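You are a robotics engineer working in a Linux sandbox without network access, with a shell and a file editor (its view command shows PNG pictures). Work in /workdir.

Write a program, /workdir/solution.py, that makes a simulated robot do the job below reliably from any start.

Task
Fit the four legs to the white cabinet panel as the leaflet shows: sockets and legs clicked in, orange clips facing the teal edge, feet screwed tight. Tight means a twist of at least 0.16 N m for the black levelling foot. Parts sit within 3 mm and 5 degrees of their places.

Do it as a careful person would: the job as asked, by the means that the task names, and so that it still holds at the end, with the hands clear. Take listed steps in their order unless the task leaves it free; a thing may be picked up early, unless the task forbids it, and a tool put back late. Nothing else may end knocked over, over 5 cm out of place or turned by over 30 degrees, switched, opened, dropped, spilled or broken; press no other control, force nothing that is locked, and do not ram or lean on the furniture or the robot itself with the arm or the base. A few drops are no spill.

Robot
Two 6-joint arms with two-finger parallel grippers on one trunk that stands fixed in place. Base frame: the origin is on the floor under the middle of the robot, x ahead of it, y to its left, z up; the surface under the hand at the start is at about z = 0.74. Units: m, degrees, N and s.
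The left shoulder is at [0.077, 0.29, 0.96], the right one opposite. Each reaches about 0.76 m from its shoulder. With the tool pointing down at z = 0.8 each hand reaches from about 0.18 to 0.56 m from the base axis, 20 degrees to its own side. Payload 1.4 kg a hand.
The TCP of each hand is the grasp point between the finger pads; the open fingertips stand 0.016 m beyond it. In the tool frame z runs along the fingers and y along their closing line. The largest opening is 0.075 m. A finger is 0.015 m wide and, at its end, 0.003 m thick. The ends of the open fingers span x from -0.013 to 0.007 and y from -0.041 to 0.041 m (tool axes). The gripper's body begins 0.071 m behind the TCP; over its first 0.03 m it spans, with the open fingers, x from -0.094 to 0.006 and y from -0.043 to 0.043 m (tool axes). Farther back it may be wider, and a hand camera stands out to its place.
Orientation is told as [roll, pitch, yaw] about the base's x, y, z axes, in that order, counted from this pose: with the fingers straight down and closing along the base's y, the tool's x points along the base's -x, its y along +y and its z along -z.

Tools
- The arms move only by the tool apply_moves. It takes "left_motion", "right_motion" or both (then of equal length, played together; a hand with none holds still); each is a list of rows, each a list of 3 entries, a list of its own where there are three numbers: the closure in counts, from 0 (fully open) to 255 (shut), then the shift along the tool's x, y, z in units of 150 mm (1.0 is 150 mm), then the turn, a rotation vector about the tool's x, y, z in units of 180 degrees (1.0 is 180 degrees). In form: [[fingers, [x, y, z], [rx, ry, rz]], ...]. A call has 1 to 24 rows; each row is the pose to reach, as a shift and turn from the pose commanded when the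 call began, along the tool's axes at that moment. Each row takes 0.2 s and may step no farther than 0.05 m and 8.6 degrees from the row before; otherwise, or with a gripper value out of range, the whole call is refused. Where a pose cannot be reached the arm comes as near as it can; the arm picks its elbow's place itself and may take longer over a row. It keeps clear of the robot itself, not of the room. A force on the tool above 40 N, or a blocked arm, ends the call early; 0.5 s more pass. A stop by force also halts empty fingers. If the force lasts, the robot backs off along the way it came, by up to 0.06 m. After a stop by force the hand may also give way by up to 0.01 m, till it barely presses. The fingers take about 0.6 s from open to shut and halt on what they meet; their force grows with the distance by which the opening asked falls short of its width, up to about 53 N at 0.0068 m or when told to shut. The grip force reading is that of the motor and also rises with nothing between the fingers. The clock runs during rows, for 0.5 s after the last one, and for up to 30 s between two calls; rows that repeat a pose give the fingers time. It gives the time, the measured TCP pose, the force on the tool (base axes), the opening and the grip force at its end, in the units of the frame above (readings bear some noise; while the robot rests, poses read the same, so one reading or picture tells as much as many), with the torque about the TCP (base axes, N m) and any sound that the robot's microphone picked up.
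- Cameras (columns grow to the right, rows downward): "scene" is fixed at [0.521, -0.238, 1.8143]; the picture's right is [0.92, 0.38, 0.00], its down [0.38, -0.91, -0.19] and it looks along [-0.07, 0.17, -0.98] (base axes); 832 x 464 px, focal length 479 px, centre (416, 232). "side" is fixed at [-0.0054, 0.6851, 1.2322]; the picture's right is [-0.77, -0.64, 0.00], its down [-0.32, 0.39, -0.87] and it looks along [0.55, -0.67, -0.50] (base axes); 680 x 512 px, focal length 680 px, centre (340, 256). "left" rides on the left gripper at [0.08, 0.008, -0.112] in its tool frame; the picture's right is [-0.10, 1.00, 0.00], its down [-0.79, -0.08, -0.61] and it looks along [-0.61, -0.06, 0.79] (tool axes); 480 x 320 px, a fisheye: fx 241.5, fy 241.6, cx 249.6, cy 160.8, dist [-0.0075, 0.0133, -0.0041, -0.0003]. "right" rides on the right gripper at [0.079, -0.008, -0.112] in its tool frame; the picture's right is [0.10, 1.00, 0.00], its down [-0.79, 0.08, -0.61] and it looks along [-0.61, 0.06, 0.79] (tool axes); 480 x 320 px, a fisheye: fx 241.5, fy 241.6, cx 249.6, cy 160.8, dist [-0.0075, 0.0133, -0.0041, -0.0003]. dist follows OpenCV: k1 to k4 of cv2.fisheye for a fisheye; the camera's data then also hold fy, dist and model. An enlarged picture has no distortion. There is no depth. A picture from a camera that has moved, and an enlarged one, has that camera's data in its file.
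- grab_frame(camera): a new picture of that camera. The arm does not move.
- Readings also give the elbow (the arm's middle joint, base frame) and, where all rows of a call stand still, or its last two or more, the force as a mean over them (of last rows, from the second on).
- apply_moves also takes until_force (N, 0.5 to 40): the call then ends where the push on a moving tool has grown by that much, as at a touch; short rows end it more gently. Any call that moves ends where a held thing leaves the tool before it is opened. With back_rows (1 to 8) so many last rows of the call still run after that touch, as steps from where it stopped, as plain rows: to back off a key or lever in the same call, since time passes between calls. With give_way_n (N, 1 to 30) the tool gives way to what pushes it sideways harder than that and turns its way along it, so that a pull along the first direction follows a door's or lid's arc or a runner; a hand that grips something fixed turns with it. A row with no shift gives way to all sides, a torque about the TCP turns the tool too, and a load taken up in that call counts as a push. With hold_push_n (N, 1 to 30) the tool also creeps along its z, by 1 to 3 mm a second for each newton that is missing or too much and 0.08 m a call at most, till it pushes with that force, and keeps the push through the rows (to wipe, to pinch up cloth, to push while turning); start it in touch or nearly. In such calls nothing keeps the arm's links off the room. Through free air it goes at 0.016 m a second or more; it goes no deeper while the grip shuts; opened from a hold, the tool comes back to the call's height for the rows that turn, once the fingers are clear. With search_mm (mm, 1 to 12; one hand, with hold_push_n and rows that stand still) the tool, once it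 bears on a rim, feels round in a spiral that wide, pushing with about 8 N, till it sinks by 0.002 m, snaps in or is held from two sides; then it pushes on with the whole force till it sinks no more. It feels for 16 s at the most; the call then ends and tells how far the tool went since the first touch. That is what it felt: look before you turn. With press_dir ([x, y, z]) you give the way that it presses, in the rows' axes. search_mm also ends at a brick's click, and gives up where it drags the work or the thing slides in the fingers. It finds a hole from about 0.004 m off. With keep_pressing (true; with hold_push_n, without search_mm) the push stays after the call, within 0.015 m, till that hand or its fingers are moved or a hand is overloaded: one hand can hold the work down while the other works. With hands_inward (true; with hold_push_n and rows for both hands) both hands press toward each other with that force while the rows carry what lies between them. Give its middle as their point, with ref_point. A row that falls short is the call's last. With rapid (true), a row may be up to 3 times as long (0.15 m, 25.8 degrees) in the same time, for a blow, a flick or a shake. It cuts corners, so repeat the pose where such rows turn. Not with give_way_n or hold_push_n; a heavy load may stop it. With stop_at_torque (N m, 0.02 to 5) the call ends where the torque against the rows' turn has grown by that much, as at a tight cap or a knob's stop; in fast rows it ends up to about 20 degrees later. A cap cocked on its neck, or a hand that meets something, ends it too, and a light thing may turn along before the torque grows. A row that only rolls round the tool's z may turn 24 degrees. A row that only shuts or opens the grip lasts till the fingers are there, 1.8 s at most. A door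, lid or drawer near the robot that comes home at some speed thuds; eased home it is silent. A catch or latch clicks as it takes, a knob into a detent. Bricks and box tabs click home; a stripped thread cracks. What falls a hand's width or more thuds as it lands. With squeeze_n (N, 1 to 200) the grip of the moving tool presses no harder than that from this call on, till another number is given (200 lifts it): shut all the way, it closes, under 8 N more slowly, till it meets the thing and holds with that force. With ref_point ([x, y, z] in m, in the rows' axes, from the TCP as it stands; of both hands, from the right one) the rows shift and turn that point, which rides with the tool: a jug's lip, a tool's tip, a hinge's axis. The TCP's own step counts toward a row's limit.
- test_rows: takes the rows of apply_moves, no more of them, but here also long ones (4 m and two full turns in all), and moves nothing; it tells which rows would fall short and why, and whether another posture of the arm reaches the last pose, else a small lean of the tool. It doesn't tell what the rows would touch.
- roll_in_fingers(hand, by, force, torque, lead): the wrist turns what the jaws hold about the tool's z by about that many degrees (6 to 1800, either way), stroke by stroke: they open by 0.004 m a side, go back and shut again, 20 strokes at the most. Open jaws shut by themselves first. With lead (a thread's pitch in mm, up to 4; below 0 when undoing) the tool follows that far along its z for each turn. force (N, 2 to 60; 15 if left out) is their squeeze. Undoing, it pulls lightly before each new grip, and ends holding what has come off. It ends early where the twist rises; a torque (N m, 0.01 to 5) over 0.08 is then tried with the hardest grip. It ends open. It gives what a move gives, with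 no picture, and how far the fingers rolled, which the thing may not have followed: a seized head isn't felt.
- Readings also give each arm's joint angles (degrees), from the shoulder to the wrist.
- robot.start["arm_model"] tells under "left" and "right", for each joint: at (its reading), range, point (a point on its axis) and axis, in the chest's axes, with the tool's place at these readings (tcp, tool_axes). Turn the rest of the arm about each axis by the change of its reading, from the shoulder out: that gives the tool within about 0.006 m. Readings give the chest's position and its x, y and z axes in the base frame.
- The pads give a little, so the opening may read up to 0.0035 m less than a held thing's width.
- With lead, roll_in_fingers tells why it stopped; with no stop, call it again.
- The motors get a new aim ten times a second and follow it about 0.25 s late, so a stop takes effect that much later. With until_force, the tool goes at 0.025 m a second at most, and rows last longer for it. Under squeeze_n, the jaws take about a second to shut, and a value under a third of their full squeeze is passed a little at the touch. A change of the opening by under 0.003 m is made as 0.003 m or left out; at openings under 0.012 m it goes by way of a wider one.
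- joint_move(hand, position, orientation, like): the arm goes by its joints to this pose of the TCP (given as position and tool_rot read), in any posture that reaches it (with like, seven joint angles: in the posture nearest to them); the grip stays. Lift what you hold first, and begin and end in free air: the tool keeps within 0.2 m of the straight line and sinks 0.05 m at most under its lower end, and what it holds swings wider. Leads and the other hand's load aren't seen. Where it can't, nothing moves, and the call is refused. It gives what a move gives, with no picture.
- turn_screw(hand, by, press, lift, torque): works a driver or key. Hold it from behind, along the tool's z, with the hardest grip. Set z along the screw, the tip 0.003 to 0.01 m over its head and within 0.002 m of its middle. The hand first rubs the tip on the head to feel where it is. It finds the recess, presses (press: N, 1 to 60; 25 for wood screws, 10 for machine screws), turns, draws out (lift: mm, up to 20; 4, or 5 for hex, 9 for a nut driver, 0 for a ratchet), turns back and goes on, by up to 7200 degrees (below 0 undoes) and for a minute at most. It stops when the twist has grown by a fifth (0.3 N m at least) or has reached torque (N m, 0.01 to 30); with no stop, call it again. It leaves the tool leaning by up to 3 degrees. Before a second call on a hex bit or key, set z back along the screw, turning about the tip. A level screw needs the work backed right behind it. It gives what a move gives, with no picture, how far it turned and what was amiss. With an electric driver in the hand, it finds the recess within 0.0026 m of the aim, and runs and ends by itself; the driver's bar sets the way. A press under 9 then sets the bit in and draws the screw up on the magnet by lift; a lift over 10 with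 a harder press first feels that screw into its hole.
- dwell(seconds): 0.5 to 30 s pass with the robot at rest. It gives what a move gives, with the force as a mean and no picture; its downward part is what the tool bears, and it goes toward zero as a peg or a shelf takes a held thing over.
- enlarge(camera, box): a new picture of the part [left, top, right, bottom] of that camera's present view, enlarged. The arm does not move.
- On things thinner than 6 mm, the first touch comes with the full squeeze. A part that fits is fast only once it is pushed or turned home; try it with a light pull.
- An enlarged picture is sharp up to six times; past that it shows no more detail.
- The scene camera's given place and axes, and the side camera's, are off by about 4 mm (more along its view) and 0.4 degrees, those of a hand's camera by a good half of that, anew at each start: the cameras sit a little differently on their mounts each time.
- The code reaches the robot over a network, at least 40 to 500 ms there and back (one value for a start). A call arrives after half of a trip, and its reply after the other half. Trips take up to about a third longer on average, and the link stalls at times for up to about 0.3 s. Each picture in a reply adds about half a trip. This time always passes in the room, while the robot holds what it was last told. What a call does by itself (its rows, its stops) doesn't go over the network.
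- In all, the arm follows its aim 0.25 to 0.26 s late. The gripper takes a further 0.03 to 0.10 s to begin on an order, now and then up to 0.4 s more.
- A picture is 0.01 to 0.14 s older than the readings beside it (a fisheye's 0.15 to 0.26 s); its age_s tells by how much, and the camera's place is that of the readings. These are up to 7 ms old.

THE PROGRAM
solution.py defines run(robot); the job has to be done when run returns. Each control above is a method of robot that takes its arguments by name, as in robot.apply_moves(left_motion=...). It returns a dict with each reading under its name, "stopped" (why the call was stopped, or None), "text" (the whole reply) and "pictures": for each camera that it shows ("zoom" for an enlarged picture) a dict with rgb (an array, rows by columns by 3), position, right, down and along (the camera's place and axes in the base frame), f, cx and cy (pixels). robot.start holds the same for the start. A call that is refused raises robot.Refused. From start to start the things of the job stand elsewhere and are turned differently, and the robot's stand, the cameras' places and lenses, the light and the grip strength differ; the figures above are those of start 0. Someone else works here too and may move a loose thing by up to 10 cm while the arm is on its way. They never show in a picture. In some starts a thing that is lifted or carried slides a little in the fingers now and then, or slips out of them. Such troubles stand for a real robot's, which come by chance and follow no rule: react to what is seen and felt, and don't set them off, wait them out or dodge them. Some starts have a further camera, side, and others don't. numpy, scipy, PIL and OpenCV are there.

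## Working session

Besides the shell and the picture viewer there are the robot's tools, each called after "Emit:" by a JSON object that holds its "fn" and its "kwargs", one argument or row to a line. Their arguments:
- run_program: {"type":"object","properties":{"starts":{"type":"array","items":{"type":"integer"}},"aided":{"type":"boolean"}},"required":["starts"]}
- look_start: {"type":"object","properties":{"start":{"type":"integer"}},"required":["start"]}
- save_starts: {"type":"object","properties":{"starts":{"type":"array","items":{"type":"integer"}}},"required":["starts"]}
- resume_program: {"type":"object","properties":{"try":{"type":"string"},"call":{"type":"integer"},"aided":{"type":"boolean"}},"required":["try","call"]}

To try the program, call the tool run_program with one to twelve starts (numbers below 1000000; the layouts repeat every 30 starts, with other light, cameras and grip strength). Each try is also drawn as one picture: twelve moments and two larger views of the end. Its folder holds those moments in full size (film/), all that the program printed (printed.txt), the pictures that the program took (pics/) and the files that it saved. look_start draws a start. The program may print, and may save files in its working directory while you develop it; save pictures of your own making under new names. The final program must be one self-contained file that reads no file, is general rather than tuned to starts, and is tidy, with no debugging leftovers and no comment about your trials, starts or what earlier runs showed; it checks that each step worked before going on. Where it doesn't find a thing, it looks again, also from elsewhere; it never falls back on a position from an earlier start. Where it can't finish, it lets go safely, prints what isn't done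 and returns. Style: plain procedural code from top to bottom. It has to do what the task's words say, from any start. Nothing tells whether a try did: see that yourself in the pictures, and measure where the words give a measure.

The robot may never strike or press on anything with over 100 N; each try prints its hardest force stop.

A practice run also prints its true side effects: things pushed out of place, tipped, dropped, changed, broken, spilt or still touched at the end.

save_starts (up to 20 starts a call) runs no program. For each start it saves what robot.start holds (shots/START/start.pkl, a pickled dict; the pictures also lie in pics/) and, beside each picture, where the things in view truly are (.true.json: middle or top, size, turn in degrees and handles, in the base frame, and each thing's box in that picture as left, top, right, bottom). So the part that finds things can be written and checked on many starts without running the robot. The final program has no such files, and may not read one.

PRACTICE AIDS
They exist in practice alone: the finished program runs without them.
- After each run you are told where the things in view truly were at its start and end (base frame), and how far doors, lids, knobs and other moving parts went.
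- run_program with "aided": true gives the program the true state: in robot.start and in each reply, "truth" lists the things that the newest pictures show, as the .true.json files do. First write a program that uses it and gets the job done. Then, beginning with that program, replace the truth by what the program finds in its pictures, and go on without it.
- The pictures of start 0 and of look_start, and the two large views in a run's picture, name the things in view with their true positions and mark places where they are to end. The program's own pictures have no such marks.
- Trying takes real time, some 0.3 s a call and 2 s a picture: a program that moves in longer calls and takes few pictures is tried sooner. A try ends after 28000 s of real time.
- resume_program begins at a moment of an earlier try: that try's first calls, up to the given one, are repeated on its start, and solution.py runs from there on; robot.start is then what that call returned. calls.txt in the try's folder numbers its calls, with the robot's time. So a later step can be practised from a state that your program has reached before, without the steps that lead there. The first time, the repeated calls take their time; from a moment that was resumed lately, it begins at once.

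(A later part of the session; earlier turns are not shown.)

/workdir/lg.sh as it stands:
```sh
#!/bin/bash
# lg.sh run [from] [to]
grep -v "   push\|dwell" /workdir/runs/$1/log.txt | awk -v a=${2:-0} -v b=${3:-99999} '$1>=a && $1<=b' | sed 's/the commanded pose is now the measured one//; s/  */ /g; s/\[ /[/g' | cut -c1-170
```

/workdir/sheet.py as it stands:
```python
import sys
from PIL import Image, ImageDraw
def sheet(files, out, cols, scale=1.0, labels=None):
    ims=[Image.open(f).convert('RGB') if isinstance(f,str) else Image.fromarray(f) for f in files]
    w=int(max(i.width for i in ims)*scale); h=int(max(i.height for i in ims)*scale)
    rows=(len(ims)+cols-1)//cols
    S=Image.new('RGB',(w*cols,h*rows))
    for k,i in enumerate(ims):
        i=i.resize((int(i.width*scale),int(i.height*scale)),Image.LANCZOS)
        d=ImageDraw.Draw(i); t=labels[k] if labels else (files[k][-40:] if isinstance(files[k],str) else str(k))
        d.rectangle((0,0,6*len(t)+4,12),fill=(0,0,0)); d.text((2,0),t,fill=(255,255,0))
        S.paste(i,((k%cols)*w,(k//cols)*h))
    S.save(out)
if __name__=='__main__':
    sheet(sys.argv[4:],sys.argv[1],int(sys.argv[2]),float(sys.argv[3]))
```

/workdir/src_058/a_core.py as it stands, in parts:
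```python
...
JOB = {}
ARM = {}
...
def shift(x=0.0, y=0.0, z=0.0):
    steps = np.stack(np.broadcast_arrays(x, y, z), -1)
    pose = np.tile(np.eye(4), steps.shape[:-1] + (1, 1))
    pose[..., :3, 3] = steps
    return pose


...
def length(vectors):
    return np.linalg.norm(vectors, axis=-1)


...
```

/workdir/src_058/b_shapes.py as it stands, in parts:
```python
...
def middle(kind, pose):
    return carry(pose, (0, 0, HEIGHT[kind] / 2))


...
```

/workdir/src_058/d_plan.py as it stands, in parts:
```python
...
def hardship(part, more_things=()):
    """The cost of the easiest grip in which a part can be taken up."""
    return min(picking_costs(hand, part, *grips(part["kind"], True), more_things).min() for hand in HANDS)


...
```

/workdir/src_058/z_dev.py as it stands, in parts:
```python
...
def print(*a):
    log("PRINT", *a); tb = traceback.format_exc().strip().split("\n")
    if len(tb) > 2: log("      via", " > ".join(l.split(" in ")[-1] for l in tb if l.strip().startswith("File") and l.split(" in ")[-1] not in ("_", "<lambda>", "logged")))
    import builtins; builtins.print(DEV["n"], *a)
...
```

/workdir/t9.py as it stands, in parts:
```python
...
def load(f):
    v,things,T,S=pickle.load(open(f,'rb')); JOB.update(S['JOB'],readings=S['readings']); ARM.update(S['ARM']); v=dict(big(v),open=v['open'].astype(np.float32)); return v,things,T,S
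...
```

Emit:
{"fn": "run_program", "kwargs": {
  "starts": [247,233,210,211,212,213,214,215,216,218,219,221],
  "aided": true
}}

```text
start 247: the program ran to its end; ended at 907 s after 470 calls; force stops 0; side effects: none; picture: runs/058_start247/film.png
truly, at the start (base frame, m): white cabinet panel middle [0.352, -0.03, 0.749], turned -90.0 degrees; orange plinth clip middle [0.453, 0.297, 0.748], turned 124.0 degrees; orange plinth clip middle [0.511, -0.32, 0.748], turned 141.0 degrees; black leg socket middle [0.431, 0.185, 0.764], turned -88.0 degrees; grey cabinet leg middle [0.178, 0.095, 0.756], turned -166.0 degrees; black levelling foot middle [0.258, 0.184, 0.757], turned -73.0 degrees; black leg socket middle [0.611, -0.301, 0.76], turned -156.0 degrees; grey cabinet leg middle [0.512, -0.211, 0.756], turned 4.0 degrees; black levelling foot middle [0.309, -0.365, 0.757], turned -91.0 degrees; black leg socket middle [0.581, 0.3, 0.76], turned 131.0 degrees; grey cabinet leg middle [0.268, 0.363, 0.756], turned -155.0 degrees; black levelling foot middle [0.228, 0.272, 0.757], turned -94.0 degrees; black leg socket middle [0.276, -0.285, 0.76], turned -34.0 degrees; grey cabinet leg middle [0.195, -0.357, 0.756], turned 166.0 degrees; black levelling foot middle [0.185, -0.25, 0.757], turned -132.0 degrees; socket rack middle [0.375, -0.238, 0.748], turned -93.0 degrees
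truly, at the end (base frame, m): white cabinet panel middle [0.351, -0.03, 0.749], turned -90.0 degrees; orange plinth clip middle [0.453, 0.297, 0.748], turned 124.0 degrees; orange plinth clip middle [0.511, -0.32, 0.748], turned 141.0 degrees; black leg socket middle [0.429, 0.075, 0.766], turned 6.0 degrees; grey cabinet leg middle [0.178, 0.095, 0.756], turned -166.0 degrees; black levelling foot middle [0.258, 0.184, 0.757], turned -73.0 degrees; black leg socket middle [0.279, -0.135, 0.767], turned -51.0 degrees; grey cabinet leg middle [0.429, -0.135, 0.813], turned -136.0 degrees; black levelling foot middle [0.309, -0.365, 0.757], turned -91.0 degrees; black leg socket middle [0.279, 0.076, 0.766], turned 24.0 degrees; grey cabinet leg middle [0.429, 0.075, 0.813], turned 125.0 degrees; black levelling foot middle [0.228, 0.272, 0.757], turned -94.0 degrees; black leg socket middle [0.429, -0.135, 0.766], turned -24.0 degrees; grey cabinet leg middle [0.279, 0.076, 0.813], turned 50.0 degrees; black levelling foot middle [0.185, -0.25, 0.757], turned -132.0 degrees; shelf pin box middle [0.224, -0.668, 0.903], turned -86.0 degrees
407 Setback: no leg can be reached.
414 Setback: no leg can be reached.
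421 Setback: no leg can be reached.
428 Setback: no leg can be reached.
435 Setback: no leg can be reached.
442 Setback: no leg can be reached.
449 Setback: no leg can be reached.
456 Setback: no leg can be reached.
463 Setback: no leg can be reached.
470 Not done: the leg at hole 3, the clip at hole 2, the clip at hole 3, the foot at hole 0, the foot at hole 1, the foot at hole 2, the foot at hole 3

start 233: the program ran to its end; ended at 2158 s after 1177 calls; force stops 0; side effects: none; picture: runs/058_start233/film.png
truly, at the start (base frame, m): white cabinet panel middle [0.541, 0.08, 0.749], turned -87.0 degrees; orange plinth clip middle [0.35, 0.389, 0.748], turned -41.0 degrees; orange plinth clip middle [0.668, -0.229, 0.748], turned -6.0 degrees; black leg socket middle [0.331, 0.124, 0.76], turned -2.0 degrees; grey cabinet leg middle [0.316, 0.204, 0.756], turned -71.0 degrees; black levelling foot middle [0.348, 0.297, 0.757], turned 117.0 degrees; black leg socket middle [0.752, -0.178, 0.76], turned -65.0 degrees; grey cabinet leg middle [0.327, 0.048, 0.756], turned 57.0 degrees; black levelling foot middle [0.482, -0.298, 0.757], turned 81.0 degrees; black leg socket middle [0.641, 0.4, 0.76], turned 112.0 degrees; grey cabinet leg middle [0.548, 0.434, 0.756], turned 63.0 degrees; black levelling foot middle [0.457, 0.395, 0.757], turned -127.0 degrees; black leg socket middle [0.462, -0.215, 0.76], turned -52.0 degrees; grey cabinet leg middle [0.343, -0.088, 0.756], turned 130.0 degrees; black levelling foot middle [0.364, -0.274, 0.757], turned -171.0 degrees; socket rack middle [0.489, -0.161, 0.748], turned -94.0 degrees
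truly, at the end (base frame, m): white cabinet panel middle [0.54, 0.086, 0.749], turned -87.0 degrees; orange plinth clip middle [0.464, -0.023, 0.794], turned -88.0 degrees; orange plinth clip middle [0.454, 0.186, 0.794], turned -87.0 degrees; black leg socket middle [0.473, -0.023, 0.766], turned -5.0 degrees; grey cabinet leg middle [0.463, 0.187, 0.813], turned -144.0 degrees; black levelling foot middle [0.463, 0.187, 0.859], turned -101.0 degrees; black leg socket middle [0.463, 0.187, 0.766], turned 23.0 degrees; grey cabinet leg middle [0.623, -0.015, 0.813], turned -101.0 degrees; black levelling foot middle [0.473, -0.023, 0.859], turned -80.0 degrees; black leg socket middle [0.613, 0.194, 0.766], turned 35.0 degrees; grey cabinet leg middle [0.613, 0.194, 0.813], turned -9.0 degrees; black levelling foot middle [0.613, 0.194, 0.859], turned -149.0 degrees; black leg socket middle [0.623, -0.015, 0.766], turned -35.0 degrees; grey cabinet leg middle [0.473, -0.023, 0.813], turned -71.0 degrees; black levelling foot middle [0.623, -0.015, 0.859], turned -93.0 degrees; shelf pin box middle [0.374, -0.568, 0.903], turned -86.0 degrees
194 Setback: the right arm stopped: stopped in row 5 (right hand): the held thing left the tool; the commanded pose is now the measured one.
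289 Setback: the leg is not where it was.
1177 All done.

start 210: the program ran to its end; ended at 1966 s after 1111 calls; force stops 0; side effects: none; picture: runs/058_start210/film.png
truly, at the start (base frame, m): white cabinet panel middle [0.452, -0.03, 0.749], turned -90.0 degrees; orange plinth clip middle [0.747, 0.214, 0.748], turned -70.0 degrees; orange plinth clip middle [0.66, -0.362, 0.748], turned -156.0 degrees; black leg socket middle [0.421, 0.191, 0.764], turned -82.0 degrees; grey cabinet leg middle [0.302, 0.321, 0.756], turned 141.0 degrees; black levelling foot middle [0.542, 0.313, 0.757], turned -110.0 degrees; black leg socket middle [0.44, -0.247, 0.764], turned -90.0 degrees; grey cabinet leg middle [0.34, -0.398, 0.756], turned -73.0 degrees; black levelling foot middle [0.268, -0.184, 0.757], turned 81.0 degrees; black leg socket middle [0.573, 0.201, 0.76], turned -158.0 degrees; grey cabinet leg middle [0.304, 0.194, 0.756], turned -56.0 degrees; black levelling foot middle [0.274, 0.101, 0.757], turned 166.0 degrees; black leg socket middle [0.584, -0.243, 0.76], turned -147.0 degrees; grey cabinet leg middle [0.473, -0.359, 0.756], turned -105.0 degrees; black levelling foot middle [0.327, -0.294, 0.757], turned -22.0 degrees; bar handle middle [0.401, -0.517, 0.894], turned -91.0 degrees
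truly, at the end (base frame, m): white cabinet panel middle [0.448, -0.03, 0.749], turned -91.0 degrees; orange plinth clip middle [0.366, -0.134, 0.794], turned -91.0 degrees; orange plinth clip middle [0.369, 0.076, 0.794], turned -90.0 degrees; black leg socket middle [0.528, 0.073, 0.766], turned -52.0 degrees; grey cabinet leg middle [0.378, 0.076, 0.813], turned -138.0 degrees; black levelling foot middle [0.375, -0.134, 0.859], turned -154.0 degrees; black leg socket middle [0.525, -0.136, 0.766], turned 69.0 degrees; grey cabinet leg middle [0.375, -0.134, 0.813], turned 168.0 degrees; black levelling foot middle [0.378, 0.076, 0.859], turned 93.0 degrees; black leg socket middle [0.375, -0.134, 0.766], turned 108.0 degrees; grey cabinet leg middle [0.528, 0.073, 0.813], turned 134.0 degrees; black levelling foot middle [0.528, 0.073, 0.859], turned -150.0 degrees; black leg socket middle [0.378, 0.076, 0.766], turned -168.0 degrees; grey cabinet leg middle [0.525, -0.136, 0.813], turned -109.0 degrees; black levelling foot middle [0.525, -0.136, 0.859], turned 147.0 degrees; shelf pin box middle [0.324, -0.668, 0.903], turned -86.0 degrees
506 Setback: the fingers missed the clip.
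564 Setback: the foot is not where it was.
1111 All done.

start 211: the program ran to its end; ended at 2288 s after 1146 calls; force stops 0; side effects: none; picture: runs/058_start211/film.png
truly, at the start (base frame, m): white cabinet panel middle [0.502, 0.07, 0.749], turned -90.0 degrees; orange plinth clip middle [0.64, 0.365, 0.748], turned 85.0 degrees; orange plinth clip middle [0.747, -0.194, 0.748], turned 4.0 degrees; black leg socket middle [0.32, 0.127, 0.76], turned -26.0 degrees; grey cabinet leg middle [0.33, 0.299, 0.756], turned -47.0 degrees; black levelling foot middle [0.504, 0.369, 0.757], turned 86.0 degrees; black leg socket middle [0.512, -0.168, 0.764], turned -83.0 degrees; grey cabinet leg middle [0.489, -0.256, 0.756], turned -71.0 degrees; black levelling foot middle [0.281, -0.271, 0.757], turned -55.0 degrees; black leg socket middle [0.405, 0.278, 0.76], turned -156.0 degrees; grey cabinet leg middle [0.604, 0.438, 0.756], turned -7.0 degrees; black levelling foot middle [0.351, 0.397, 0.757], turned 26.0 degrees; black leg socket middle [0.601, -0.156, 0.764], turned -83.0 degrees; grey cabinet leg middle [0.333, -0.106, 0.756], turned 158.0 degrees; black levelling foot middle [0.419, -0.137, 0.757], turned -100.0 degrees; socket rack middle [0.556, -0.162, 0.748], turned -83.0 degrees
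truly, at the end (base frame, m): white cabinet panel middle [0.5, 0.067, 0.749], turned -91.0 degrees; orange plinth clip middle [0.42, 0.172, 0.794], turned -91.0 degrees; orange plinth clip middle [0.417, -0.037, 0.794], turned -91.0 degrees; black leg socket middle [0.429, 0.173, 0.766], turned -71.0 degrees; grey cabinet leg middle [0.579, 0.171, 0.813], turned 99.0 degrees; black levelling foot middle [0.579, 0.171, 0.859], turned 38.0 degrees; black leg socket middle [0.427, -0.037, 0.766], turned 11.0 degrees; grey cabinet leg middle [0.577, -0.039, 0.813], turned 139.0 degrees; black levelling foot middle [0.427, -0.037, 0.859], turned -129.0 degrees; black leg socket middle [0.579, 0.171, 0.766], turned -163.0 degrees; grey cabinet leg middle [0.429, 0.173, 0.813], turned -110.0 degrees; black levelling foot middle [0.429, 0.173, 0.859], turned 147.0 degrees; black leg socket middle [0.577, -0.039, 0.766], turned -44.0 degrees; grey cabinet leg middle [0.427, -0.037, 0.813], turned 64.0 degrees; black levelling foot middle [0.577, -0.039, 0.859], turned -120.0 degrees; shelf pin box middle [0.374, -0.568, 0.903], turned -86.0 degrees
1146 All done.

start 212: the program ran to its end; ended at 2168 s after 1044 calls; force stops 0; side effects: none; picture: runs/058_start212/film.png
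truly, at the start (base frame, m): white cabinet panel middle [0.432, -0.029, 0.749], turned -92.0 degrees; orange plinth clip middle [0.563, 0.221, 0.748], turned 175.0 degrees; orange plinth clip middle [0.649, -0.358, 0.748], turned -112.0 degrees; black leg socket middle [0.377, 0.227, 0.764], turned -82.0 degrees; grey cabinet leg middle [0.238, 0.315, 0.756], turned -106.0 degrees; black levelling foot middle [0.229, 0.2, 0.757], turned 158.0 degrees; black leg socket middle [0.411, -0.27, 0.764], turned -87.0 degrees; grey cabinet leg middle [0.492, -0.4, 0.756], turned 140.0 degrees; black levelling foot middle [0.204, -0.132, 0.757], turned 45.0 degrees; black leg socket middle [0.466, 0.24, 0.764], turned -82.0 degrees; grey cabinet leg middle [0.498, 0.351, 0.756], turned 43.0 degrees; black levelling foot middle [0.344, 0.333, 0.757], turned -34.0 degrees; black leg socket middle [0.569, -0.257, 0.76], turned 153.0 degrees; grey cabinet leg middle [0.379, -0.365, 0.756], turned -74.0 degrees; black levelling foot middle [0.26, -0.233, 0.757], turned -172.0 degrees; socket rack middle [0.456, -0.268, 0.748], turned -87.0 degrees
truly, at the end (base frame, m): white cabinet panel middle [0.428, -0.029, 0.749], turned -92.0 degrees; orange plinth clip middle [0.351, 0.078, 0.794], turned -91.0 degrees; orange plinth clip middle [0.344, -0.131, 0.794], turned -92.0 degrees; black leg socket middle [0.36, 0.079, 0.766], turned -89.0 degrees; grey cabinet leg middle [0.36, 0.079, 0.813], turned -167.0 degrees; black levelling foot middle [0.36, 0.079, 0.859], turned 92.0 degrees; black leg socket middle [0.353, -0.131, 0.766], turned -144.0 degrees; grey cabinet leg middle [0.353, -0.131, 0.813], turned -88.0 degrees; black levelling foot middle [0.353, -0.131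, 0.859], turned 154.0 degrees; black leg socket middle [0.51, 0.074, 0.766], turned -79.0 degrees; grey cabinet leg middle [0.51, 0.074, 0.813], turned -127.0 degrees; black levelling foot middle [0.51, 0.074, 0.859], turned -73.0 degrees; black leg socket middle [0.503, -0.136, 0.766], turned 124.0 degrees; grey cabinet leg middle [0.503, -0.136, 0.813], turned 144.0 degrees; black levelling foot middle [0.503, -0.136, 0.859], turned 160.0 degrees; shelf pin box middle [0.274, -0.668, 0.903], turned -86.0 degrees
269 Setback: the leg is not where it was.
1044 All done.

start 213: the program ran to its end; ended at 2140 s after 1090 calls; force stops 0; side effects: none; picture: runs/058_start213/film.png
truly, at the start (base frame, m): white cabinet panel middle [0.478, 0.02, 0.749], turned -92.0 degrees; orange plinth clip middle [0.498, 0.36, 0.748], turned -117.0 degrees; orange plinth clip middle [0.568, -0.302, 0.748], turned 129.0 degrees; black leg socket middle [0.392, 0.293, 0.76], turned 152.0 degrees; grey cabinet leg middle [0.296, 0.339, 0.756], turned -22.0 degrees; black levelling foot middle [0.301, 0.244, 0.757], turned 13.0 degrees; black leg socket middle [0.385, -0.201, 0.76], turned -108.0 degrees; grey cabinet leg middle [0.261, -0.029, 0.756], turned 40.0 degrees; black levelling foot middle [0.473, -0.344, 0.757], turned 12.0 degrees; black leg socket middle [0.671, 0.329, 0.76], turned 6.0 degrees; grey cabinet leg middle [0.384, 0.377, 0.756], turned -78.0 degrees; black levelling foot middle [0.29, 0.121, 0.757], turned -22.0 degrees; black leg socket middle [0.684, -0.311, 0.76], turned -2.0 degrees; grey cabinet leg middle [0.452, -0.266, 0.756], turned -116.0 degrees; black levelling foot middle [0.332, -0.284, 0.757], turned -171.0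 degrees; socket rack middle [0.485, -0.197, 0.748], turned -90.0 degrees
truly, at the end (base frame, m): white cabinet panel middle [0.477, 0.02, 0.749], turned -93.0 degrees; orange plinth clip middle [0.39, -0.08, 0.794], turned -93.0 degrees; orange plinth clip middle [0.401, 0.129, 0.794], turned -93.0 degrees; black leg socket middle [0.56, 0.121, 0.766], turned -71.0 degrees; grey cabinet leg middle [0.56, 0.121, 0.813], turned -102.0 degrees; black levelling foot middle [0.41, 0.129, 0.859], turned 9.0 degrees; black leg socket middle [0.549, -0.089, 0.766], turned -149.0 degrees; grey cabinet leg middle [0.41, 0.129, 0.813], turned 77.0 degrees; black levelling foot middle [0.549, -0.089, 0.859], turned 179.0 degrees; black leg socket middle [0.41, 0.129, 0.766], turned 33.0 degrees; grey cabinet leg middle [0.549, -0.089, 0.813], turned -98.0 degrees; black levelling foot middle [0.56, 0.121, 0.859], turned 61.0 degrees; black leg socket middle [0.4, -0.081, 0.766], turned -26.0 degrees; grey cabinet leg middle [0.4, -0.081, 0.813], turned -92.0 degrees; black levelling foot middle [0.4, -0.081, 0.859], turned 95.0 degrees; shelf pin box middle [0.324, -0.618, 0.903], turned -86.0 degrees
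312 Setback: the leg is not where it was.
1090 All done.

start 214: the program ran to its end; ended at 1994 s after 1044 calls; force stops 0; side effects: none; picture: runs/058_start214/film.png
truly, at the start (base frame, m): white cabinet panel middle [0.491, 0.014, 0.749], turned -86.0 degrees; orange plinth clip middle [0.639, 0.359, 0.748], turned -4.0 degrees; orange plinth clip middle [0.593, -0.327, 0.748], turned -122.0 degrees; black leg socket middle [0.372, 0.219, 0.76], turned 88.0 degrees; grey cabinet leg middle [0.526, 0.304, 0.756], turned 80.0 degrees; black levelling foot middle [0.343, 0.321, 0.757], turned -106.0 degrees; black leg socket middle [0.461, -0.2, 0.764], turned -87.0 degrees; grey cabinet leg middle [0.34, -0.228, 0.756], turned 106.0 degrees; black levelling foot middle [0.302, -0.326, 0.757], turned -78.0 degrees; black leg socket middle [0.53, 0.235, 0.764], turned -87.0 degrees; grey cabinet leg middle [0.292, 0.049, 0.756], turned 40.0 degrees; black levelling foot middle [0.442, 0.383, 0.757], turned -144.0 degrees; black leg socket middle [0.647, -0.227, 0.76], turned -162.0 degrees; grey cabinet leg middle [0.473, -0.297, 0.756], turned 46.0 degrees; black levelling foot middle [0.293, -0.137, 0.757], turned 69.0 degrees; bar handle middle [0.401, -0.467, 0.894], turned -91.0 degrees
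truly, at the end (base frame, m): white cabinet panel middle [0.486, 0.014, 0.749], turned -88.0 degrees; orange plinth clip middle [0.401, 0.116, 0.794], turned -89.0 degrees; orange plinth clip middle [0.409, -0.094, 0.794], turned -89.0 degrees; black leg socket middle [0.418, -0.094, 0.766], turned 39.0 degrees; grey cabinet leg middle [0.56, 0.122, 0.813], turned 92.0 degrees; black levelling foot middle [0.41, 0.116, 0.859], turned 122.0 degrees; black leg socket middle [0.568, -0.088, 0.766], turned 16.0 degrees; grey cabinet leg middle [0.568, -0.088, 0.813], turned -130.0 degrees; black levelling foot middle [0.418, -0.094, 0.859], turned 46.0 degrees; black leg socket middle [0.56, 0.122, 0.766], turned -24.0 degrees; grey cabinet leg middle [0.418, -0.094, 0.813], turned 158.0 degrees; black levelling foot middle [0.56, 0.122, 0.859], turned 134.0 degrees; black leg socket middle [0.41, 0.116, 0.766], turned -90.0 degrees; grey cabinet leg middle [0.41, 0.116, 0.813], turned 72.0 degrees; black levelling foot middle [0.568, -0.088, 0.859], turned -8.0 degrees; shelf pin box middle [0.324, -0.618, 0.903], turned -86.0 degrees
190 Setback: the socket is not where it was.
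1044 All done.

start 215: the program ran to its end; ended at 2388 s after 1307 calls; force stops 0; side effects: none; picture: runs/058_start215/film.png
truly, at the start (base frame, m): white cabinet panel middle [0.571, -0.086, 0.749], turned -90.0 degrees; orange plinth clip middle [0.716, 0.229, 0.748], turned 100.0 degrees; orange plinth clip middle [0.665, -0.404, 0.748], turned -138.0 degrees; black leg socket middle [0.49, 0.139, 0.764], turned -86.0 degrees; grey cabinet leg middle [0.499, 0.253, 0.756], turned -155.0 degrees; black levelling foot middle [0.355, 0.18, 0.757], turned -131.0 degrees; black leg socket middle [0.358, -0.25, 0.76], turned -147.0 degrees; grey cabinet leg middle [0.37, -0.41, 0.756], turned 133.0 degrees; black levelling foot middle [0.777, -0.383, 0.757], turned 128.0 degrees; black leg socket middle [0.58, 0.145, 0.764], turned -86.0 degrees; grey cabinet leg middle [0.624, 0.254, 0.756], turned -11.0 degrees; black levelling foot middle [0.442, 0.225, 0.757], turned -90.0 degrees; black leg socket middle [0.451, -0.297, 0.76], turned 95.0 degrees; grey cabinet leg middle [0.528, -0.412, 0.756], turned -122.0 degrees; black levelling foot middle [0.393, -0.078, 0.757], turned 76.0 degrees; socket rack middle [0.585, -0.297, 0.748], turned -90.0 degrees
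truly, at the end (base frame, m): white cabinet panel middle [0.561, -0.09, 0.749], turned -94.0 degrees; orange plinth clip middle [0.472, -0.188, 0.794], turned -95.0 degrees; orange plinth clip middle [0.488, 0.02, 0.794], turned -94.0 degrees; black leg socket middle [0.497, 0.02, 0.766], turned -135.0 degrees; grey cabinet leg middle [0.647, 0.008, 0.813], turned 120.0 degrees; black levelling foot middle [0.481, -0.189, 0.859], turned -150.0 degrees; black leg socket middle [0.481, -0.189, 0.766], turned 43.0 degrees; grey cabinet leg middle [0.497, 0.02, 0.813], turned 67.0 degrees; black levelling foot middle [0.647, 0.008, 0.859], turned 164.0 degrees; black leg socket middle [0.647, 0.008, 0.766], turned -125.0 degrees; grey cabinet leg middle [0.481, -0.189, 0.813], turned -138.0 degrees; black levelling foot middle [0.497, 0.02, 0.859], turned -46.0 degrees; black leg socket middle [0.631, -0.201, 0.766], turned 24.0 degrees; grey cabinet leg middle [0.631, -0.201, 0.813], turned -179.0 degrees; black levelling foot middle [0.631, -0.201, 0.859], turned 2.0 degrees; shelf pin box middle [0.424, -0.718, 0.903], turned -86.0 degrees
33 Setback: no clear way for the left arm.
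1307 All done.

start 216: the program ran to its end; ended at 1923 s after 1077 calls; force stops 0; side effects: none; picture: runs/058_start216/film.png
truly, at the start (base frame, m): white cabinet panel middle [0.402, 0.02, 0.749], turned -90.0 degrees; orange plinth clip middle [0.5, 0.36, 0.748], turned 121.0 degrees; orange plinth clip middle [0.484, -0.306, 0.748], turned 168.0 degrees; black leg socket middle [0.399, 0.324, 0.76], turned 152.0 degrees; grey cabinet leg middle [0.671, 0.278, 0.756], turned 65.0 degrees; black levelling foot middle [0.221, 0.178, 0.757], turned -177.0 degrees; black leg socket middle [0.429, -0.212, 0.764], turned -80.0 degrees; grey cabinet leg middle [0.235, -0.058, 0.756], turned 163.0 degrees; black levelling foot middle [0.229, -0.202, 0.757], turned 16.0 degrees; black leg socket middle [0.561, 0.228, 0.76], turned 81.0 degrees; grey cabinet leg middle [0.618, 0.379, 0.756], turned -112.0 degrees; black levelling foot middle [0.23, 0.351, 0.757], turned 59.0 degrees; black leg socket middle [0.637, -0.307, 0.76], turned 157.0 degrees; grey cabinet leg middle [0.324, -0.207, 0.756], turned -34.0 degrees; black levelling foot middle [0.233, -0.291, 0.757], turned 18.0 degrees; socket rack middle [0.474, -0.204, 0.748], turned -80.0 degrees
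truly, at the end (base frame, m): white cabinet panel middle [0.399, 0.022, 0.749], turned -92.0 degrees; orange plinth clip middle [0.321, 0.129, 0.794], turned -92.0 degrees; orange plinth clip middle [0.315, -0.081, 0.794], turned -91.0 degrees; black leg socket middle [0.48, 0.125, 0.766], turned -176.0 degrees; grey cabinet leg middle [0.33, 0.129, 0.813], turned 88.0 degrees; black levelling foot middle [0.48, 0.125, 0.859], turned -124.0 degrees; black leg socket middle [0.474, -0.085, 0.766], turned 109.0 degrees; grey cabinet leg middle [0.474, -0.085, 0.813], turned 69.0 degrees; black levelling foot middle [0.474, -0.085, 0.859], turned -70.0 degrees; black leg socket middle [0.33, 0.129, 0.766], turned -1.0 degrees; grey cabinet leg middle [0.48, 0.125, 0.813], turned 89.0 degrees; black levelling foot middle [0.33, 0.129, 0.859], turned 43.0 degrees; black leg socket middle [0.324, -0.081, 0.766], turned -30.0 degrees; grey cabinet leg middle [0.324, -0.081, 0.813], turned 46.0 degrees; black levelling foot middle [0.324, -0.081, 0.859], turned -89.0 degrees; shelf pin box middle [0.274, -0.618, 0.903], turned -86.0 degrees
158 Setback: the socket is not where it was.
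1077 All done.

start 218: the program ran to its end; ended at 2336 s after 1244 calls; force stops 0; side effects: none; picture: runs/058_start218/film.png
truly, at the start (base frame, m): white cabinet panel middle [0.552, -0.08, 0.749], turned -90.0 degrees; orange plinth clip middle [0.654, 0.226, 0.748], turned 29.0 degrees; orange plinth clip middle [0.756, -0.409, 0.748], turned -68.0 degrees; black leg socket middle [0.487, 0.122, 0.764], turned -90.0 degrees; grey cabinet leg middle [0.438, 0.262, 0.756], turned 157.0 degrees; black levelling foot middle [0.337, 0.081, 0.757], turned -116.0 degrees; black leg socket middle [0.488, -0.389, 0.76], turned -88.0 degrees; grey cabinet leg middle [0.674, -0.432, 0.756], turned 177.0 degrees; black levelling foot middle [0.361, -0.395, 0.757], turned 1.0 degrees; black leg socket middle [0.524, 0.266, 0.76], turned -92.0 degrees; grey cabinet leg middle [0.727, 0.001, 0.756], turned 7.0 degrees; black levelling foot middle [0.373, 0.217, 0.757], turned 65.0 degrees; black leg socket middle [0.436, -0.28, 0.76], turned -82.0 degrees; grey cabinet leg middle [0.71, -0.297, 0.756], turned -1.0 degrees; black levelling foot middle [0.371, -0.166, 0.757], turned 115.0 degrees; bar handle middle [0.501, -0.567, 0.894], turned -91.0 degrees
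truly, at the end (base frame, m): white cabinet panel middle [0.536, -0.076, 0.749], turned -98.0 degrees; orange plinth clip middle [0.443, -0.169, 0.794], turned -98.0 degrees; orange plinth clip middle [0.47, 0.038, 0.794], turned -98.0 degrees; black leg socket middle [0.628, 0.018, 0.766], turned 147.0 degrees; grey cabinet leg middle [0.6, -0.19, 0.813], turned -147.0 degrees; black levelling foot middle [0.628, 0.018, 0.859], turned -68.0 degrees; black leg socket middle [0.451, -0.17, 0.766], turned -175.0 degrees; grey cabinet leg middle [0.479, 0.038, 0.813], turned 159.0 degrees; black levelling foot middle [0.451, -0.17, 0.859], turned 63.0 degrees; black leg socket middle [0.479, 0.038, 0.766], turned -95.0 degrees; grey cabinet leg middle [0.628, 0.018, 0.813], turned -107.0 degrees; black levelling foot middle [0.479, 0.038, 0.859], turned 57.0 degrees; black leg socket middle [0.6, -0.19, 0.766], turned -162.0 degrees; grey cabinet leg middle [0.451, -0.17, 0.813], turned -88.0 degrees; black levelling foot middle [0.6, -0.19, 0.859], turned 153.0 degrees; shelf pin box middle [0.424, -0.718, 0.903], turned -86.0 degrees
1244 All done.

start 219: the program ran to its end; ended at 2373 s after 1237 calls; force stops 0; side effects: none; picture: runs/058_start219/film.png
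truly, at the start (base frame, m): white cabinet panel middle [0.524, 0.069, 0.749], turned -91.0 degrees; orange plinth clip middle [0.585, 0.385, 0.748], turned -137.0 degrees; orange plinth clip middle [0.73, -0.27, 0.748], turned 25.0 degrees; black leg socket middle [0.332, 0.292, 0.76], turned -1.0 degrees; grey cabinet leg middle [0.746, 0.391, 0.756], turned 109.0 degrees; black levelling foot middle [0.446, 0.372, 0.757], turned 167.0 degrees; black leg socket middle [0.675, -0.175, 0.76], turned -141.0 degrees; grey cabinet leg middle [0.359, -0.291, 0.756], turned -108.0 degrees; black levelling foot middle [0.342, 0.0, 0.757], turned 82.0 degrees; black leg socket middle [0.62, 0.274, 0.764], turned -91.0 degrees; grey cabinet leg middle [0.35, 0.182, 0.756], turned 76.0 degrees; black levelling foot middle [0.335, 0.368, 0.757], turned 10.0 degrees; black leg socket middle [0.476, -0.203, 0.76], turned -78.0 degrees; grey cabinet leg middle [0.506, -0.298, 0.756], turned 143.0 degrees; black levelling foot middle [0.35, -0.21, 0.757], turned -172.0 degrees; socket rack middle [0.528, -0.142, 0.748], turned -89.0 degrees
truly, at the end (base frame, m): white cabinet panel middle [0.518, 0.071, 0.749], turned -92.0 degrees; orange plinth clip middle [0.433, -0.031, 0.794], turned -92.0 degrees; orange plinth clip middle [0.441, 0.179, 0.794], turned -93.0 degrees; black leg socket middle [0.451, 0.179, 0.766], turned -3.0 degrees; grey cabinet leg middle [0.451, 0.179, 0.813], turned -134.0 degrees; black levelling foot middle [0.6, 0.173, 0.859], turned -156.0 degrees; black leg socket middle [0.592, -0.037, 0.766], turned -96.0 degrees; grey cabinet leg middle [0.6, 0.173, 0.813], turned -140.0 degrees; black levelling foot middle [0.592, -0.037, 0.859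], turned -1.0 degrees; black leg socket middle [0.6, 0.173, 0.766], turned -123.0 degrees; grey cabinet leg middle [0.592, -0.037, 0.813], turned 141.0 degrees; black levelling foot middle [0.451, 0.179, 0.859], turned -47.0 degrees; black leg socket middle [0.442, -0.031, 0.766], turned -139.0 degrees; grey cabinet leg middle [0.442, -0.031, 0.813], turned 88.0 degrees; black levelling foot middle [0.442, -0.031, 0.859], turned -124.0 degrees; shelf pin box middle [0.374, -0.568, 0.903], turned -86.0 degrees
375 Setback: the right arm stopped: stopped in row 5 (right hand): the held thing left the tool; the commanded pose is now the measured one.
1237 All done.

start 221: the program ran to its end; ended at 2115 s after 991 calls; force stops 0; side effects: none; picture: runs/058_start221/film.png
truly, at the start (base frame, m): white cabinet panel middle [0.452, -0.03, 0.749], turned -90.0 degrees; orange plinth clip middle [0.58, 0.308, 0.748], turned -58.0 degrees; orange plinth clip middle [0.607, -0.302, 0.748], turned 159.0 degrees; black leg socket middle [0.44, 0.187, 0.764], turned -90.0 degrees; grey cabinet leg middle [0.467, 0.285, 0.756], turned 163.0 degrees; black levelling foot middle [0.288, 0.302, 0.757], turned 66.0 degrees; black leg socket middle [0.278, -0.204, 0.76], turned -26.0 degrees; grey cabinet leg middle [0.246, -0.313, 0.756], turned -55.0 degrees; black levelling foot middle [0.287, -0.057, 0.757], turned 91.0 degrees; black leg socket middle [0.53, 0.187, 0.764], turned -90.0 degrees; grey cabinet leg middle [0.283, 0.179, 0.756], turned 147.0 degrees; black levelling foot middle [0.668, 0.281, 0.757], turned 167.0 degrees; black leg socket middle [0.564, -0.383, 0.76], turned -81.0 degrees; grey cabinet leg middle [0.456, -0.389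, 0.756], turned -126.0 degrees; black levelling foot middle [0.388, -0.348, 0.757], turned -87.0 degrees; bar handle middle [0.401, -0.517, 0.894], turned -91.0 degrees
truly, at the end (base frame, m): white cabinet panel middle [0.452, -0.029, 0.749], turned -92.0 degrees; orange plinth clip middle [0.373, 0.078, 0.794], turned -91.0 degrees; orange plinth clip middle [0.368, -0.132, 0.794], turned -91.0 degrees; black leg socket middle [0.382, 0.078, 0.766], turned -172.0 degrees; grey cabinet leg middle [0.532, 0.074, 0.813], turned -143.0 degrees; black levelling foot middle [0.383, 0.078, 0.859], turned -162.0 degrees; black leg socket middle [0.527, -0.136, 0.766], turned 110.0 degrees; grey cabinet leg middle [0.377, -0.132, 0.813], turned -102.0 degrees; black levelling foot middle [0.532, 0.074, 0.859], turned -111.0 degrees; black leg socket middle [0.532, 0.074, 0.766], turned -37.0 degrees; grey cabinet leg middle [0.383, 0.078, 0.813], turned 95.0 degrees; black levelling foot middle [0.377, -0.132, 0.859], turned 72.0 degrees; black leg socket middle [0.377, -0.132, 0.766], turned -21.0 degrees; grey cabinet leg middle [0.527, -0.136, 0.813], turned 134.0 degrees; black levelling foot middle [0.527, -0.136, 0.859], turned 5.0 degrees; shelf pin box middle [0.324, -0.668, 0.903], turned -86.0 degrees
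991 All done.
```

```bash
cd /workdir && ls runs | tail -3 && ./lg.sh 058_start247 340 415 | head -40; ls runs/058_start247 | grep -i "survey\|^s_" | tail -4; cat t39.py t40.py | head -50
```

```text
058_start221
058_start233
058_start247
340 look_at share 0.94 found 156 moved [-0.3 -0.7 1.2] 2deg err[0.1 -1. 1.3] tilt 91/90
345 shut 0.0306 tilt 26
352 in_hand share 0.95 found 66 moved [-1. 0.4 2. ] [-0.2 -1.2 -0.8] err[0.3 3.3 -2.1] tilt 89/88
352 wide 0.92 49 m21 swing 176 near m32 m30
358 plan left 1.1 [380. -40. 774.] tilt 90 
366 look_at share 0.89 found 154 moved [-7.9 -3.2 0.1] 1deg err[-0.4 -0.3 0.1] tilt 89/90
370 shut 0.0306 tilt 21
373 in_hand share 1.00 found 65 moved [-3.1 0.5 3.9] [-0.1 -2. -0.4] err[1.3 -2. -2. ] tilt 91/90
378 in_hand share 0.94 found 64 moved [1.4 -0.2 -1.5] [0. 0.8 0.1] err[1.9 -0.4 -1.3] tilt 1/1
378 wide 0.86 51 m20 swing 4 near m35 m28
380 narrow 1
380 at_hole share 1.00 found 103 moved [1.5 1.3 0.1] [-0.1 0.2 0.3] | socket 1.00 20 top [-0.2 1.1 0.3] tilt 0.4
383 enters True [-1. 1.8 -11.7] tilt 69
384 sinks True [-0.1 0.8 1.8]
391 at_hole share 1.00 found 77 moved [0.1 0.2 -0. ] [-0. 0. -0.2] | leg 0.90 145 top [3.1 -0.1 4.9] tilt 2.7
396 ! ['heard: snap']
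396 pressed [-1. 1.7 -1.9] tilt 0
407 survey ccffffl panel [345.6 -27.5] 180.0 off [-8.4 2.5 0. ]
407 STEP ('leg', 3) t 847
407 PRINT Setback: no leg can be reached.
407 via persist > fit_part
414 survey ccffffl panel [345.6 -27.5] 180.0 off [-8.4 2.5 0. ]
414 STEP ('leg', 3) t 877
414 PRINT Setback: no leg can be reached.
414 via persist > fit_part
z_0449_survey.jpg
z_0456_survey.jpg
z_0463_survey.jpg
z_0470_survey.jpg
from offl import *
np.set_printoptions(precision=3)
T,S=pickle.load(open(sys.argv[1],'rb')); JOB.update(S['JOB'],readings=S['readings']); ARM.update(S['ARM'])
part=min(JOB['loose'],key=lambda p:length(middle(p['kind'],p['pose'])[:2]-eval(sys.argv[2]))); kind=part['kind']
print(kind,middle(kind,part['pose']),part['pose'][:3,2],[t['pose'][:3,3] for t in JOB['fixtures'] if t['kind']=='beam'])
for turn in range(6):
    print('   ways',[(round(c,1),w[:2].round(1)) for c,w in drag_ways(part)],'hardship',hardship(part))
    plans=plans_for([part],kind,0)
    if not plans: print('   none'); break
    p=min(plans,key=lambda p:p['cost'])
    print('  ',p['hand'],f"{p['cost']:.1f}",middle(kind,part['pose'])[:2],f"drag {p['way'][:2]} z {p['tool'][:3,2]}" if 'way' in p else f"stage {p['spot']['pose'][:2,3]}" if 'spot' in p else '',flush=True)
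    if 'way' not in p: break
    part['pose']=shift(*DRAG*p['way'])@part['pose']
from offl import *
np.set_printoptions(precision=3)
T,S=pickle.load(open(sys.argv[1],'rb')); JOB.update(S['JOB'],readings=S['readings']); ARM.update(S['ARM'])
part=min(JOB['loose'],key=lambda p:length(middle(p['kind'],p['pose'])[:2]-eval(sys.argv[2]))); kind=part['kind']
tools,costs=grips(kind,True)
for dy in (0,):
  P=shift(0,dy)@part['pose']
  W=(P@tools)[np.isfinite(costs)]; W=W[W[:,2,2]<-0.4]
  for hand in HANDS:
    q=motor_angles(hand,W); ok=slack(q)>0; q=q[ok]; w=W[ok]
    balls=hand_balls(OPENING[kind]); wanted=np.append(balls[:, 4], [0.012] * len(ARM_BALLS)); rad=np.append(balls[:, 3], ARM_BALLS[:, 4])
    pts=ball_places(true_links(hand,q),balls); R={}
    for t in obstacles(part):
        r=((distance_to([t],pts)-rad)-(0.4*wanted-0.0008)).min(1); R[t['kind']]=np.minimum(R.get(t['kind'],1),r)
    R['guard']=((distance_to(BODY,ball_places(links(hand,q),balls))-0.003-rad)-(0.4*wanted-0.0008)).min(1)
    tot=np.min(list(R.values()),0)
    for i in np.argsort(-tot)[:4]:
        print(dy,hand,len(q),'z',w[i,:3,2],'x',w[i,:3,0],'q',(q[i]/DEG).round(),{k:round(float(v[i])*1000,1) for k,v in R.items() if v[i]<0.006},'true-motor',(true_links(hand,q[i])[6,:3,3]-links(hand,q[i])[6,:3,3])*1000)
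```

```bash
cd /workdir && python t40.py runs/058_start247/s_0407.pkl '(0.17,0.095)'; python t39.py runs/058_start247/s_0407.pkl '(0.17,0.095)'; python - <<'E'
from PIL import Image
im=Image.open('/workdir/runs/058_start247/z_0407_survey.jpg'); print(im.size); im.thumbnail((1200,1200)); im.save('/tmp/a.png')
E
ls shots | head -40 | tr '\n' ' '; ls shots/7/pics 2>/dev/null
```

```text
0 left 1825 z [-0.529 -0.523 -0.668] x [-0.301  0.852 -0.428] q [-26.  30. 135.  35.  46.  63.] {'table': 0.7, 'beam': 5.3, 'foot': -2.5, 'leg': 1.3, 'guard': -3.3} true-motor [-4.     4.376 -1.336]
0 left 1825 z [-0.529 -0.523 -0.668] x [-0.301  0.852 -0.428] q [-27.  30. 135.  34.  46.  63.] {'table': -1.0, 'beam': 4.4, 'foot': -3.8, 'leg': 0.9, 'guard': -4.1} true-motor [-3.954  4.397 -1.385]
0 left 1825 z [-0.529 -0.523 -0.668] x [-0.301  0.852 -0.428] q [-27.  30. 135.  33.  46.  62.] {'table': -3.0, 'beam': 3.8, 'foot': -4.6, 'leg': -0.4, 'guard': -4.3} true-motor [-3.899  4.422 -1.446]
0 left 1825 z [-0.529 -0.523 -0.668] x [-0.301  0.852 -0.428] q [-28.  31. 136.  32.  46.  61.] {'table': -5.3, 'beam': 3.8, 'foot': -4.2, 'leg': -2.0, 'panel': 5.9, 'guard': -4.7} true-motor [-3.835  4.451 -1.517]
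0 right 1153 z [-0.587  0.233 -0.775] x [-0.161 -0.972 -0.17 ] q [ 62.  65.  60.  60. -40. -19.] {'table': -4.6, 'beam': 3.3, 'foot': -2.8, 'leg': -4.6, 'panel': 4.6, 'guard': -3.9} true-motor [ -5.136   3.863 -10.662]
0 right 1153 z [-0.587  0.233 -0.775] x [-0.161 -0.972 -0.17 ] q [ 61.  65.  60.  61. -40. -20.] {'table': -1.9, 'beam': 4.4, 'foot': -0.2, 'leg': -6.8, 'panel': 3.9, 'guard': -4.8} true-motor [ -5.162   3.911 -10.639]
0 right 1153 z [-0.482  0.23  -0.845] x [-0.133 -0.973 -0.189] q [ 63.  59.  67.  54. -34. -17.] {'table': 3.0, 'beam': 0.0, 'foot': 5.8, 'leg': 4.4, 'guard': -7.0} true-motor [-4.843  4.045 -9.828]
0 right 1153 z [-0.609 -0.027 -0.793] x [-0.003 -0.999  0.036] q [ 63.  76.  42.  84. -33. -28.] {'table': -6.1, 'beam': 2.4, 'foot': -7.6, 'leg': -7.6, 'panel': 2.9, 'guard': -6.5} true-motor [ -4.834   4.121 -11.05 ]
leg [0.169 0.097 0.756] [-0.003 -0.999  0.036] [array([-0.009,  0.003, -0.   ])]
   ways [(np.float64(10.7), array([ 1., -0.]))] hardship inf
   none
(1870, 1043)
0 1 10 11 12 13 14 15 16 17 18 19 2 20 21 22 23 24 25 26 27 28 29 3 4 5 6 7 8 9 000_left.json
000_left.png
000_left.true.json
000_right.json
000_right.png
000_right.true.json
000_scene.json
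000_scene.png
000_scene.true.json
000_side.json
000_side.png
000_side.true.json
```

View /tmp/a.png

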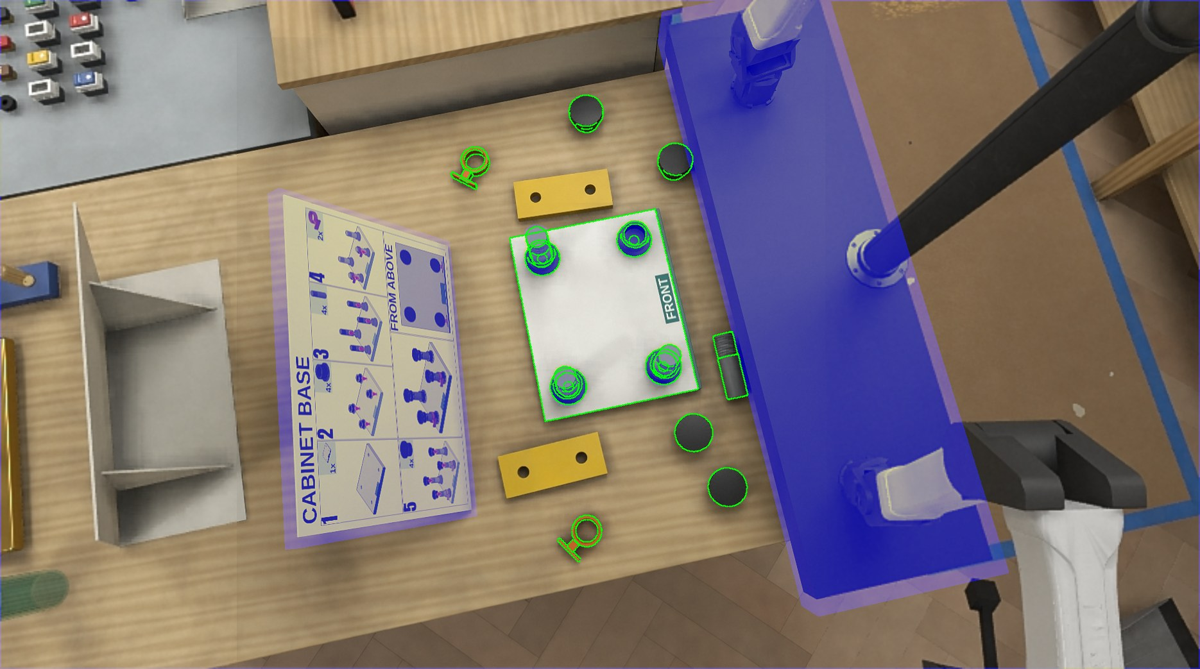

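```bash
cd /workdir && cat > t59.py <<'E'
from offl import *
np.set_printoptions(precision=1)
T,S=pickle.load(open(sys.argv[1],'rb')); JOB.update(S['JOB'],readings=S['readings']); ARM.update(S['ARM'])
part=min(JOB['loose'],key=lambda p:length(middle(p['kind'],p['pose'])[:2]-(0.17,0.095))); kind=part['kind']
for sb in (0,6):
  JOB['setbacks']=sb
  print('setbacks',sb,[ (dx,round(hardship(dict(part,pose=shift(dx/1000)@part['pose'],was=part)),1)) for dx in (0,4,8,12,16,20,24,28,32,35)])
  print('  along',[ (dy,round(hardship(dict(part,pose=shift(0,dy/1000)@part['pose'],was=part)),1)) for dy in (-110,-80,-55,-25,25,55)])
print(JOB['panel']['pose'][:2,3], middle(kind,part['pose'])*1000)
E
python t59.py runs/058_start247/s_0407.pkl | sed 's/np.float64//g'; ls -d runs/*start7 runs/*start37 runs/*start67 runs/*start97 runs/*start127 runs/*start157 runs/*start187 runs/*start217 2>/dev/null | tr '\n' ' '
```

```text
setbacks 0 [(0, (inf)), (4, (inf)), (8, (inf)), (12, (inf)), (16, (7.2)), (20, (8.2)), (24, (6.1)), (28, (6.3)), (32, (4.4)), (35, (4.7))]
  along [(-110, (inf)), (-80, (inf)), (-55, (inf)), (-25, (inf)), (25, (inf)), (55, (inf))]
setbacks 6 [(0, (inf)), (4, (inf)), (8, (12.7)), (12, (11.9)), (16, (7.2)), (20, (8.2)), (24, (6.1)), (28, (6.3)), (32, (4.4)), (35, (4.7))]
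  along [(-110, (10.8)), (-80, (11.0)), (-55, (inf)), (-25, (inf)), (25, (inf)), (55, (inf))]
[ 0.3 -0. ] [168.5  96.9 755.7]
runs/018_start37 runs/033_start67 runs/034_start97 runs/037_start127 runs/041_start157 runs/042_start157 runs/043_start187 runs/044_start187 runs/051_start187 runs/052_start217 
```

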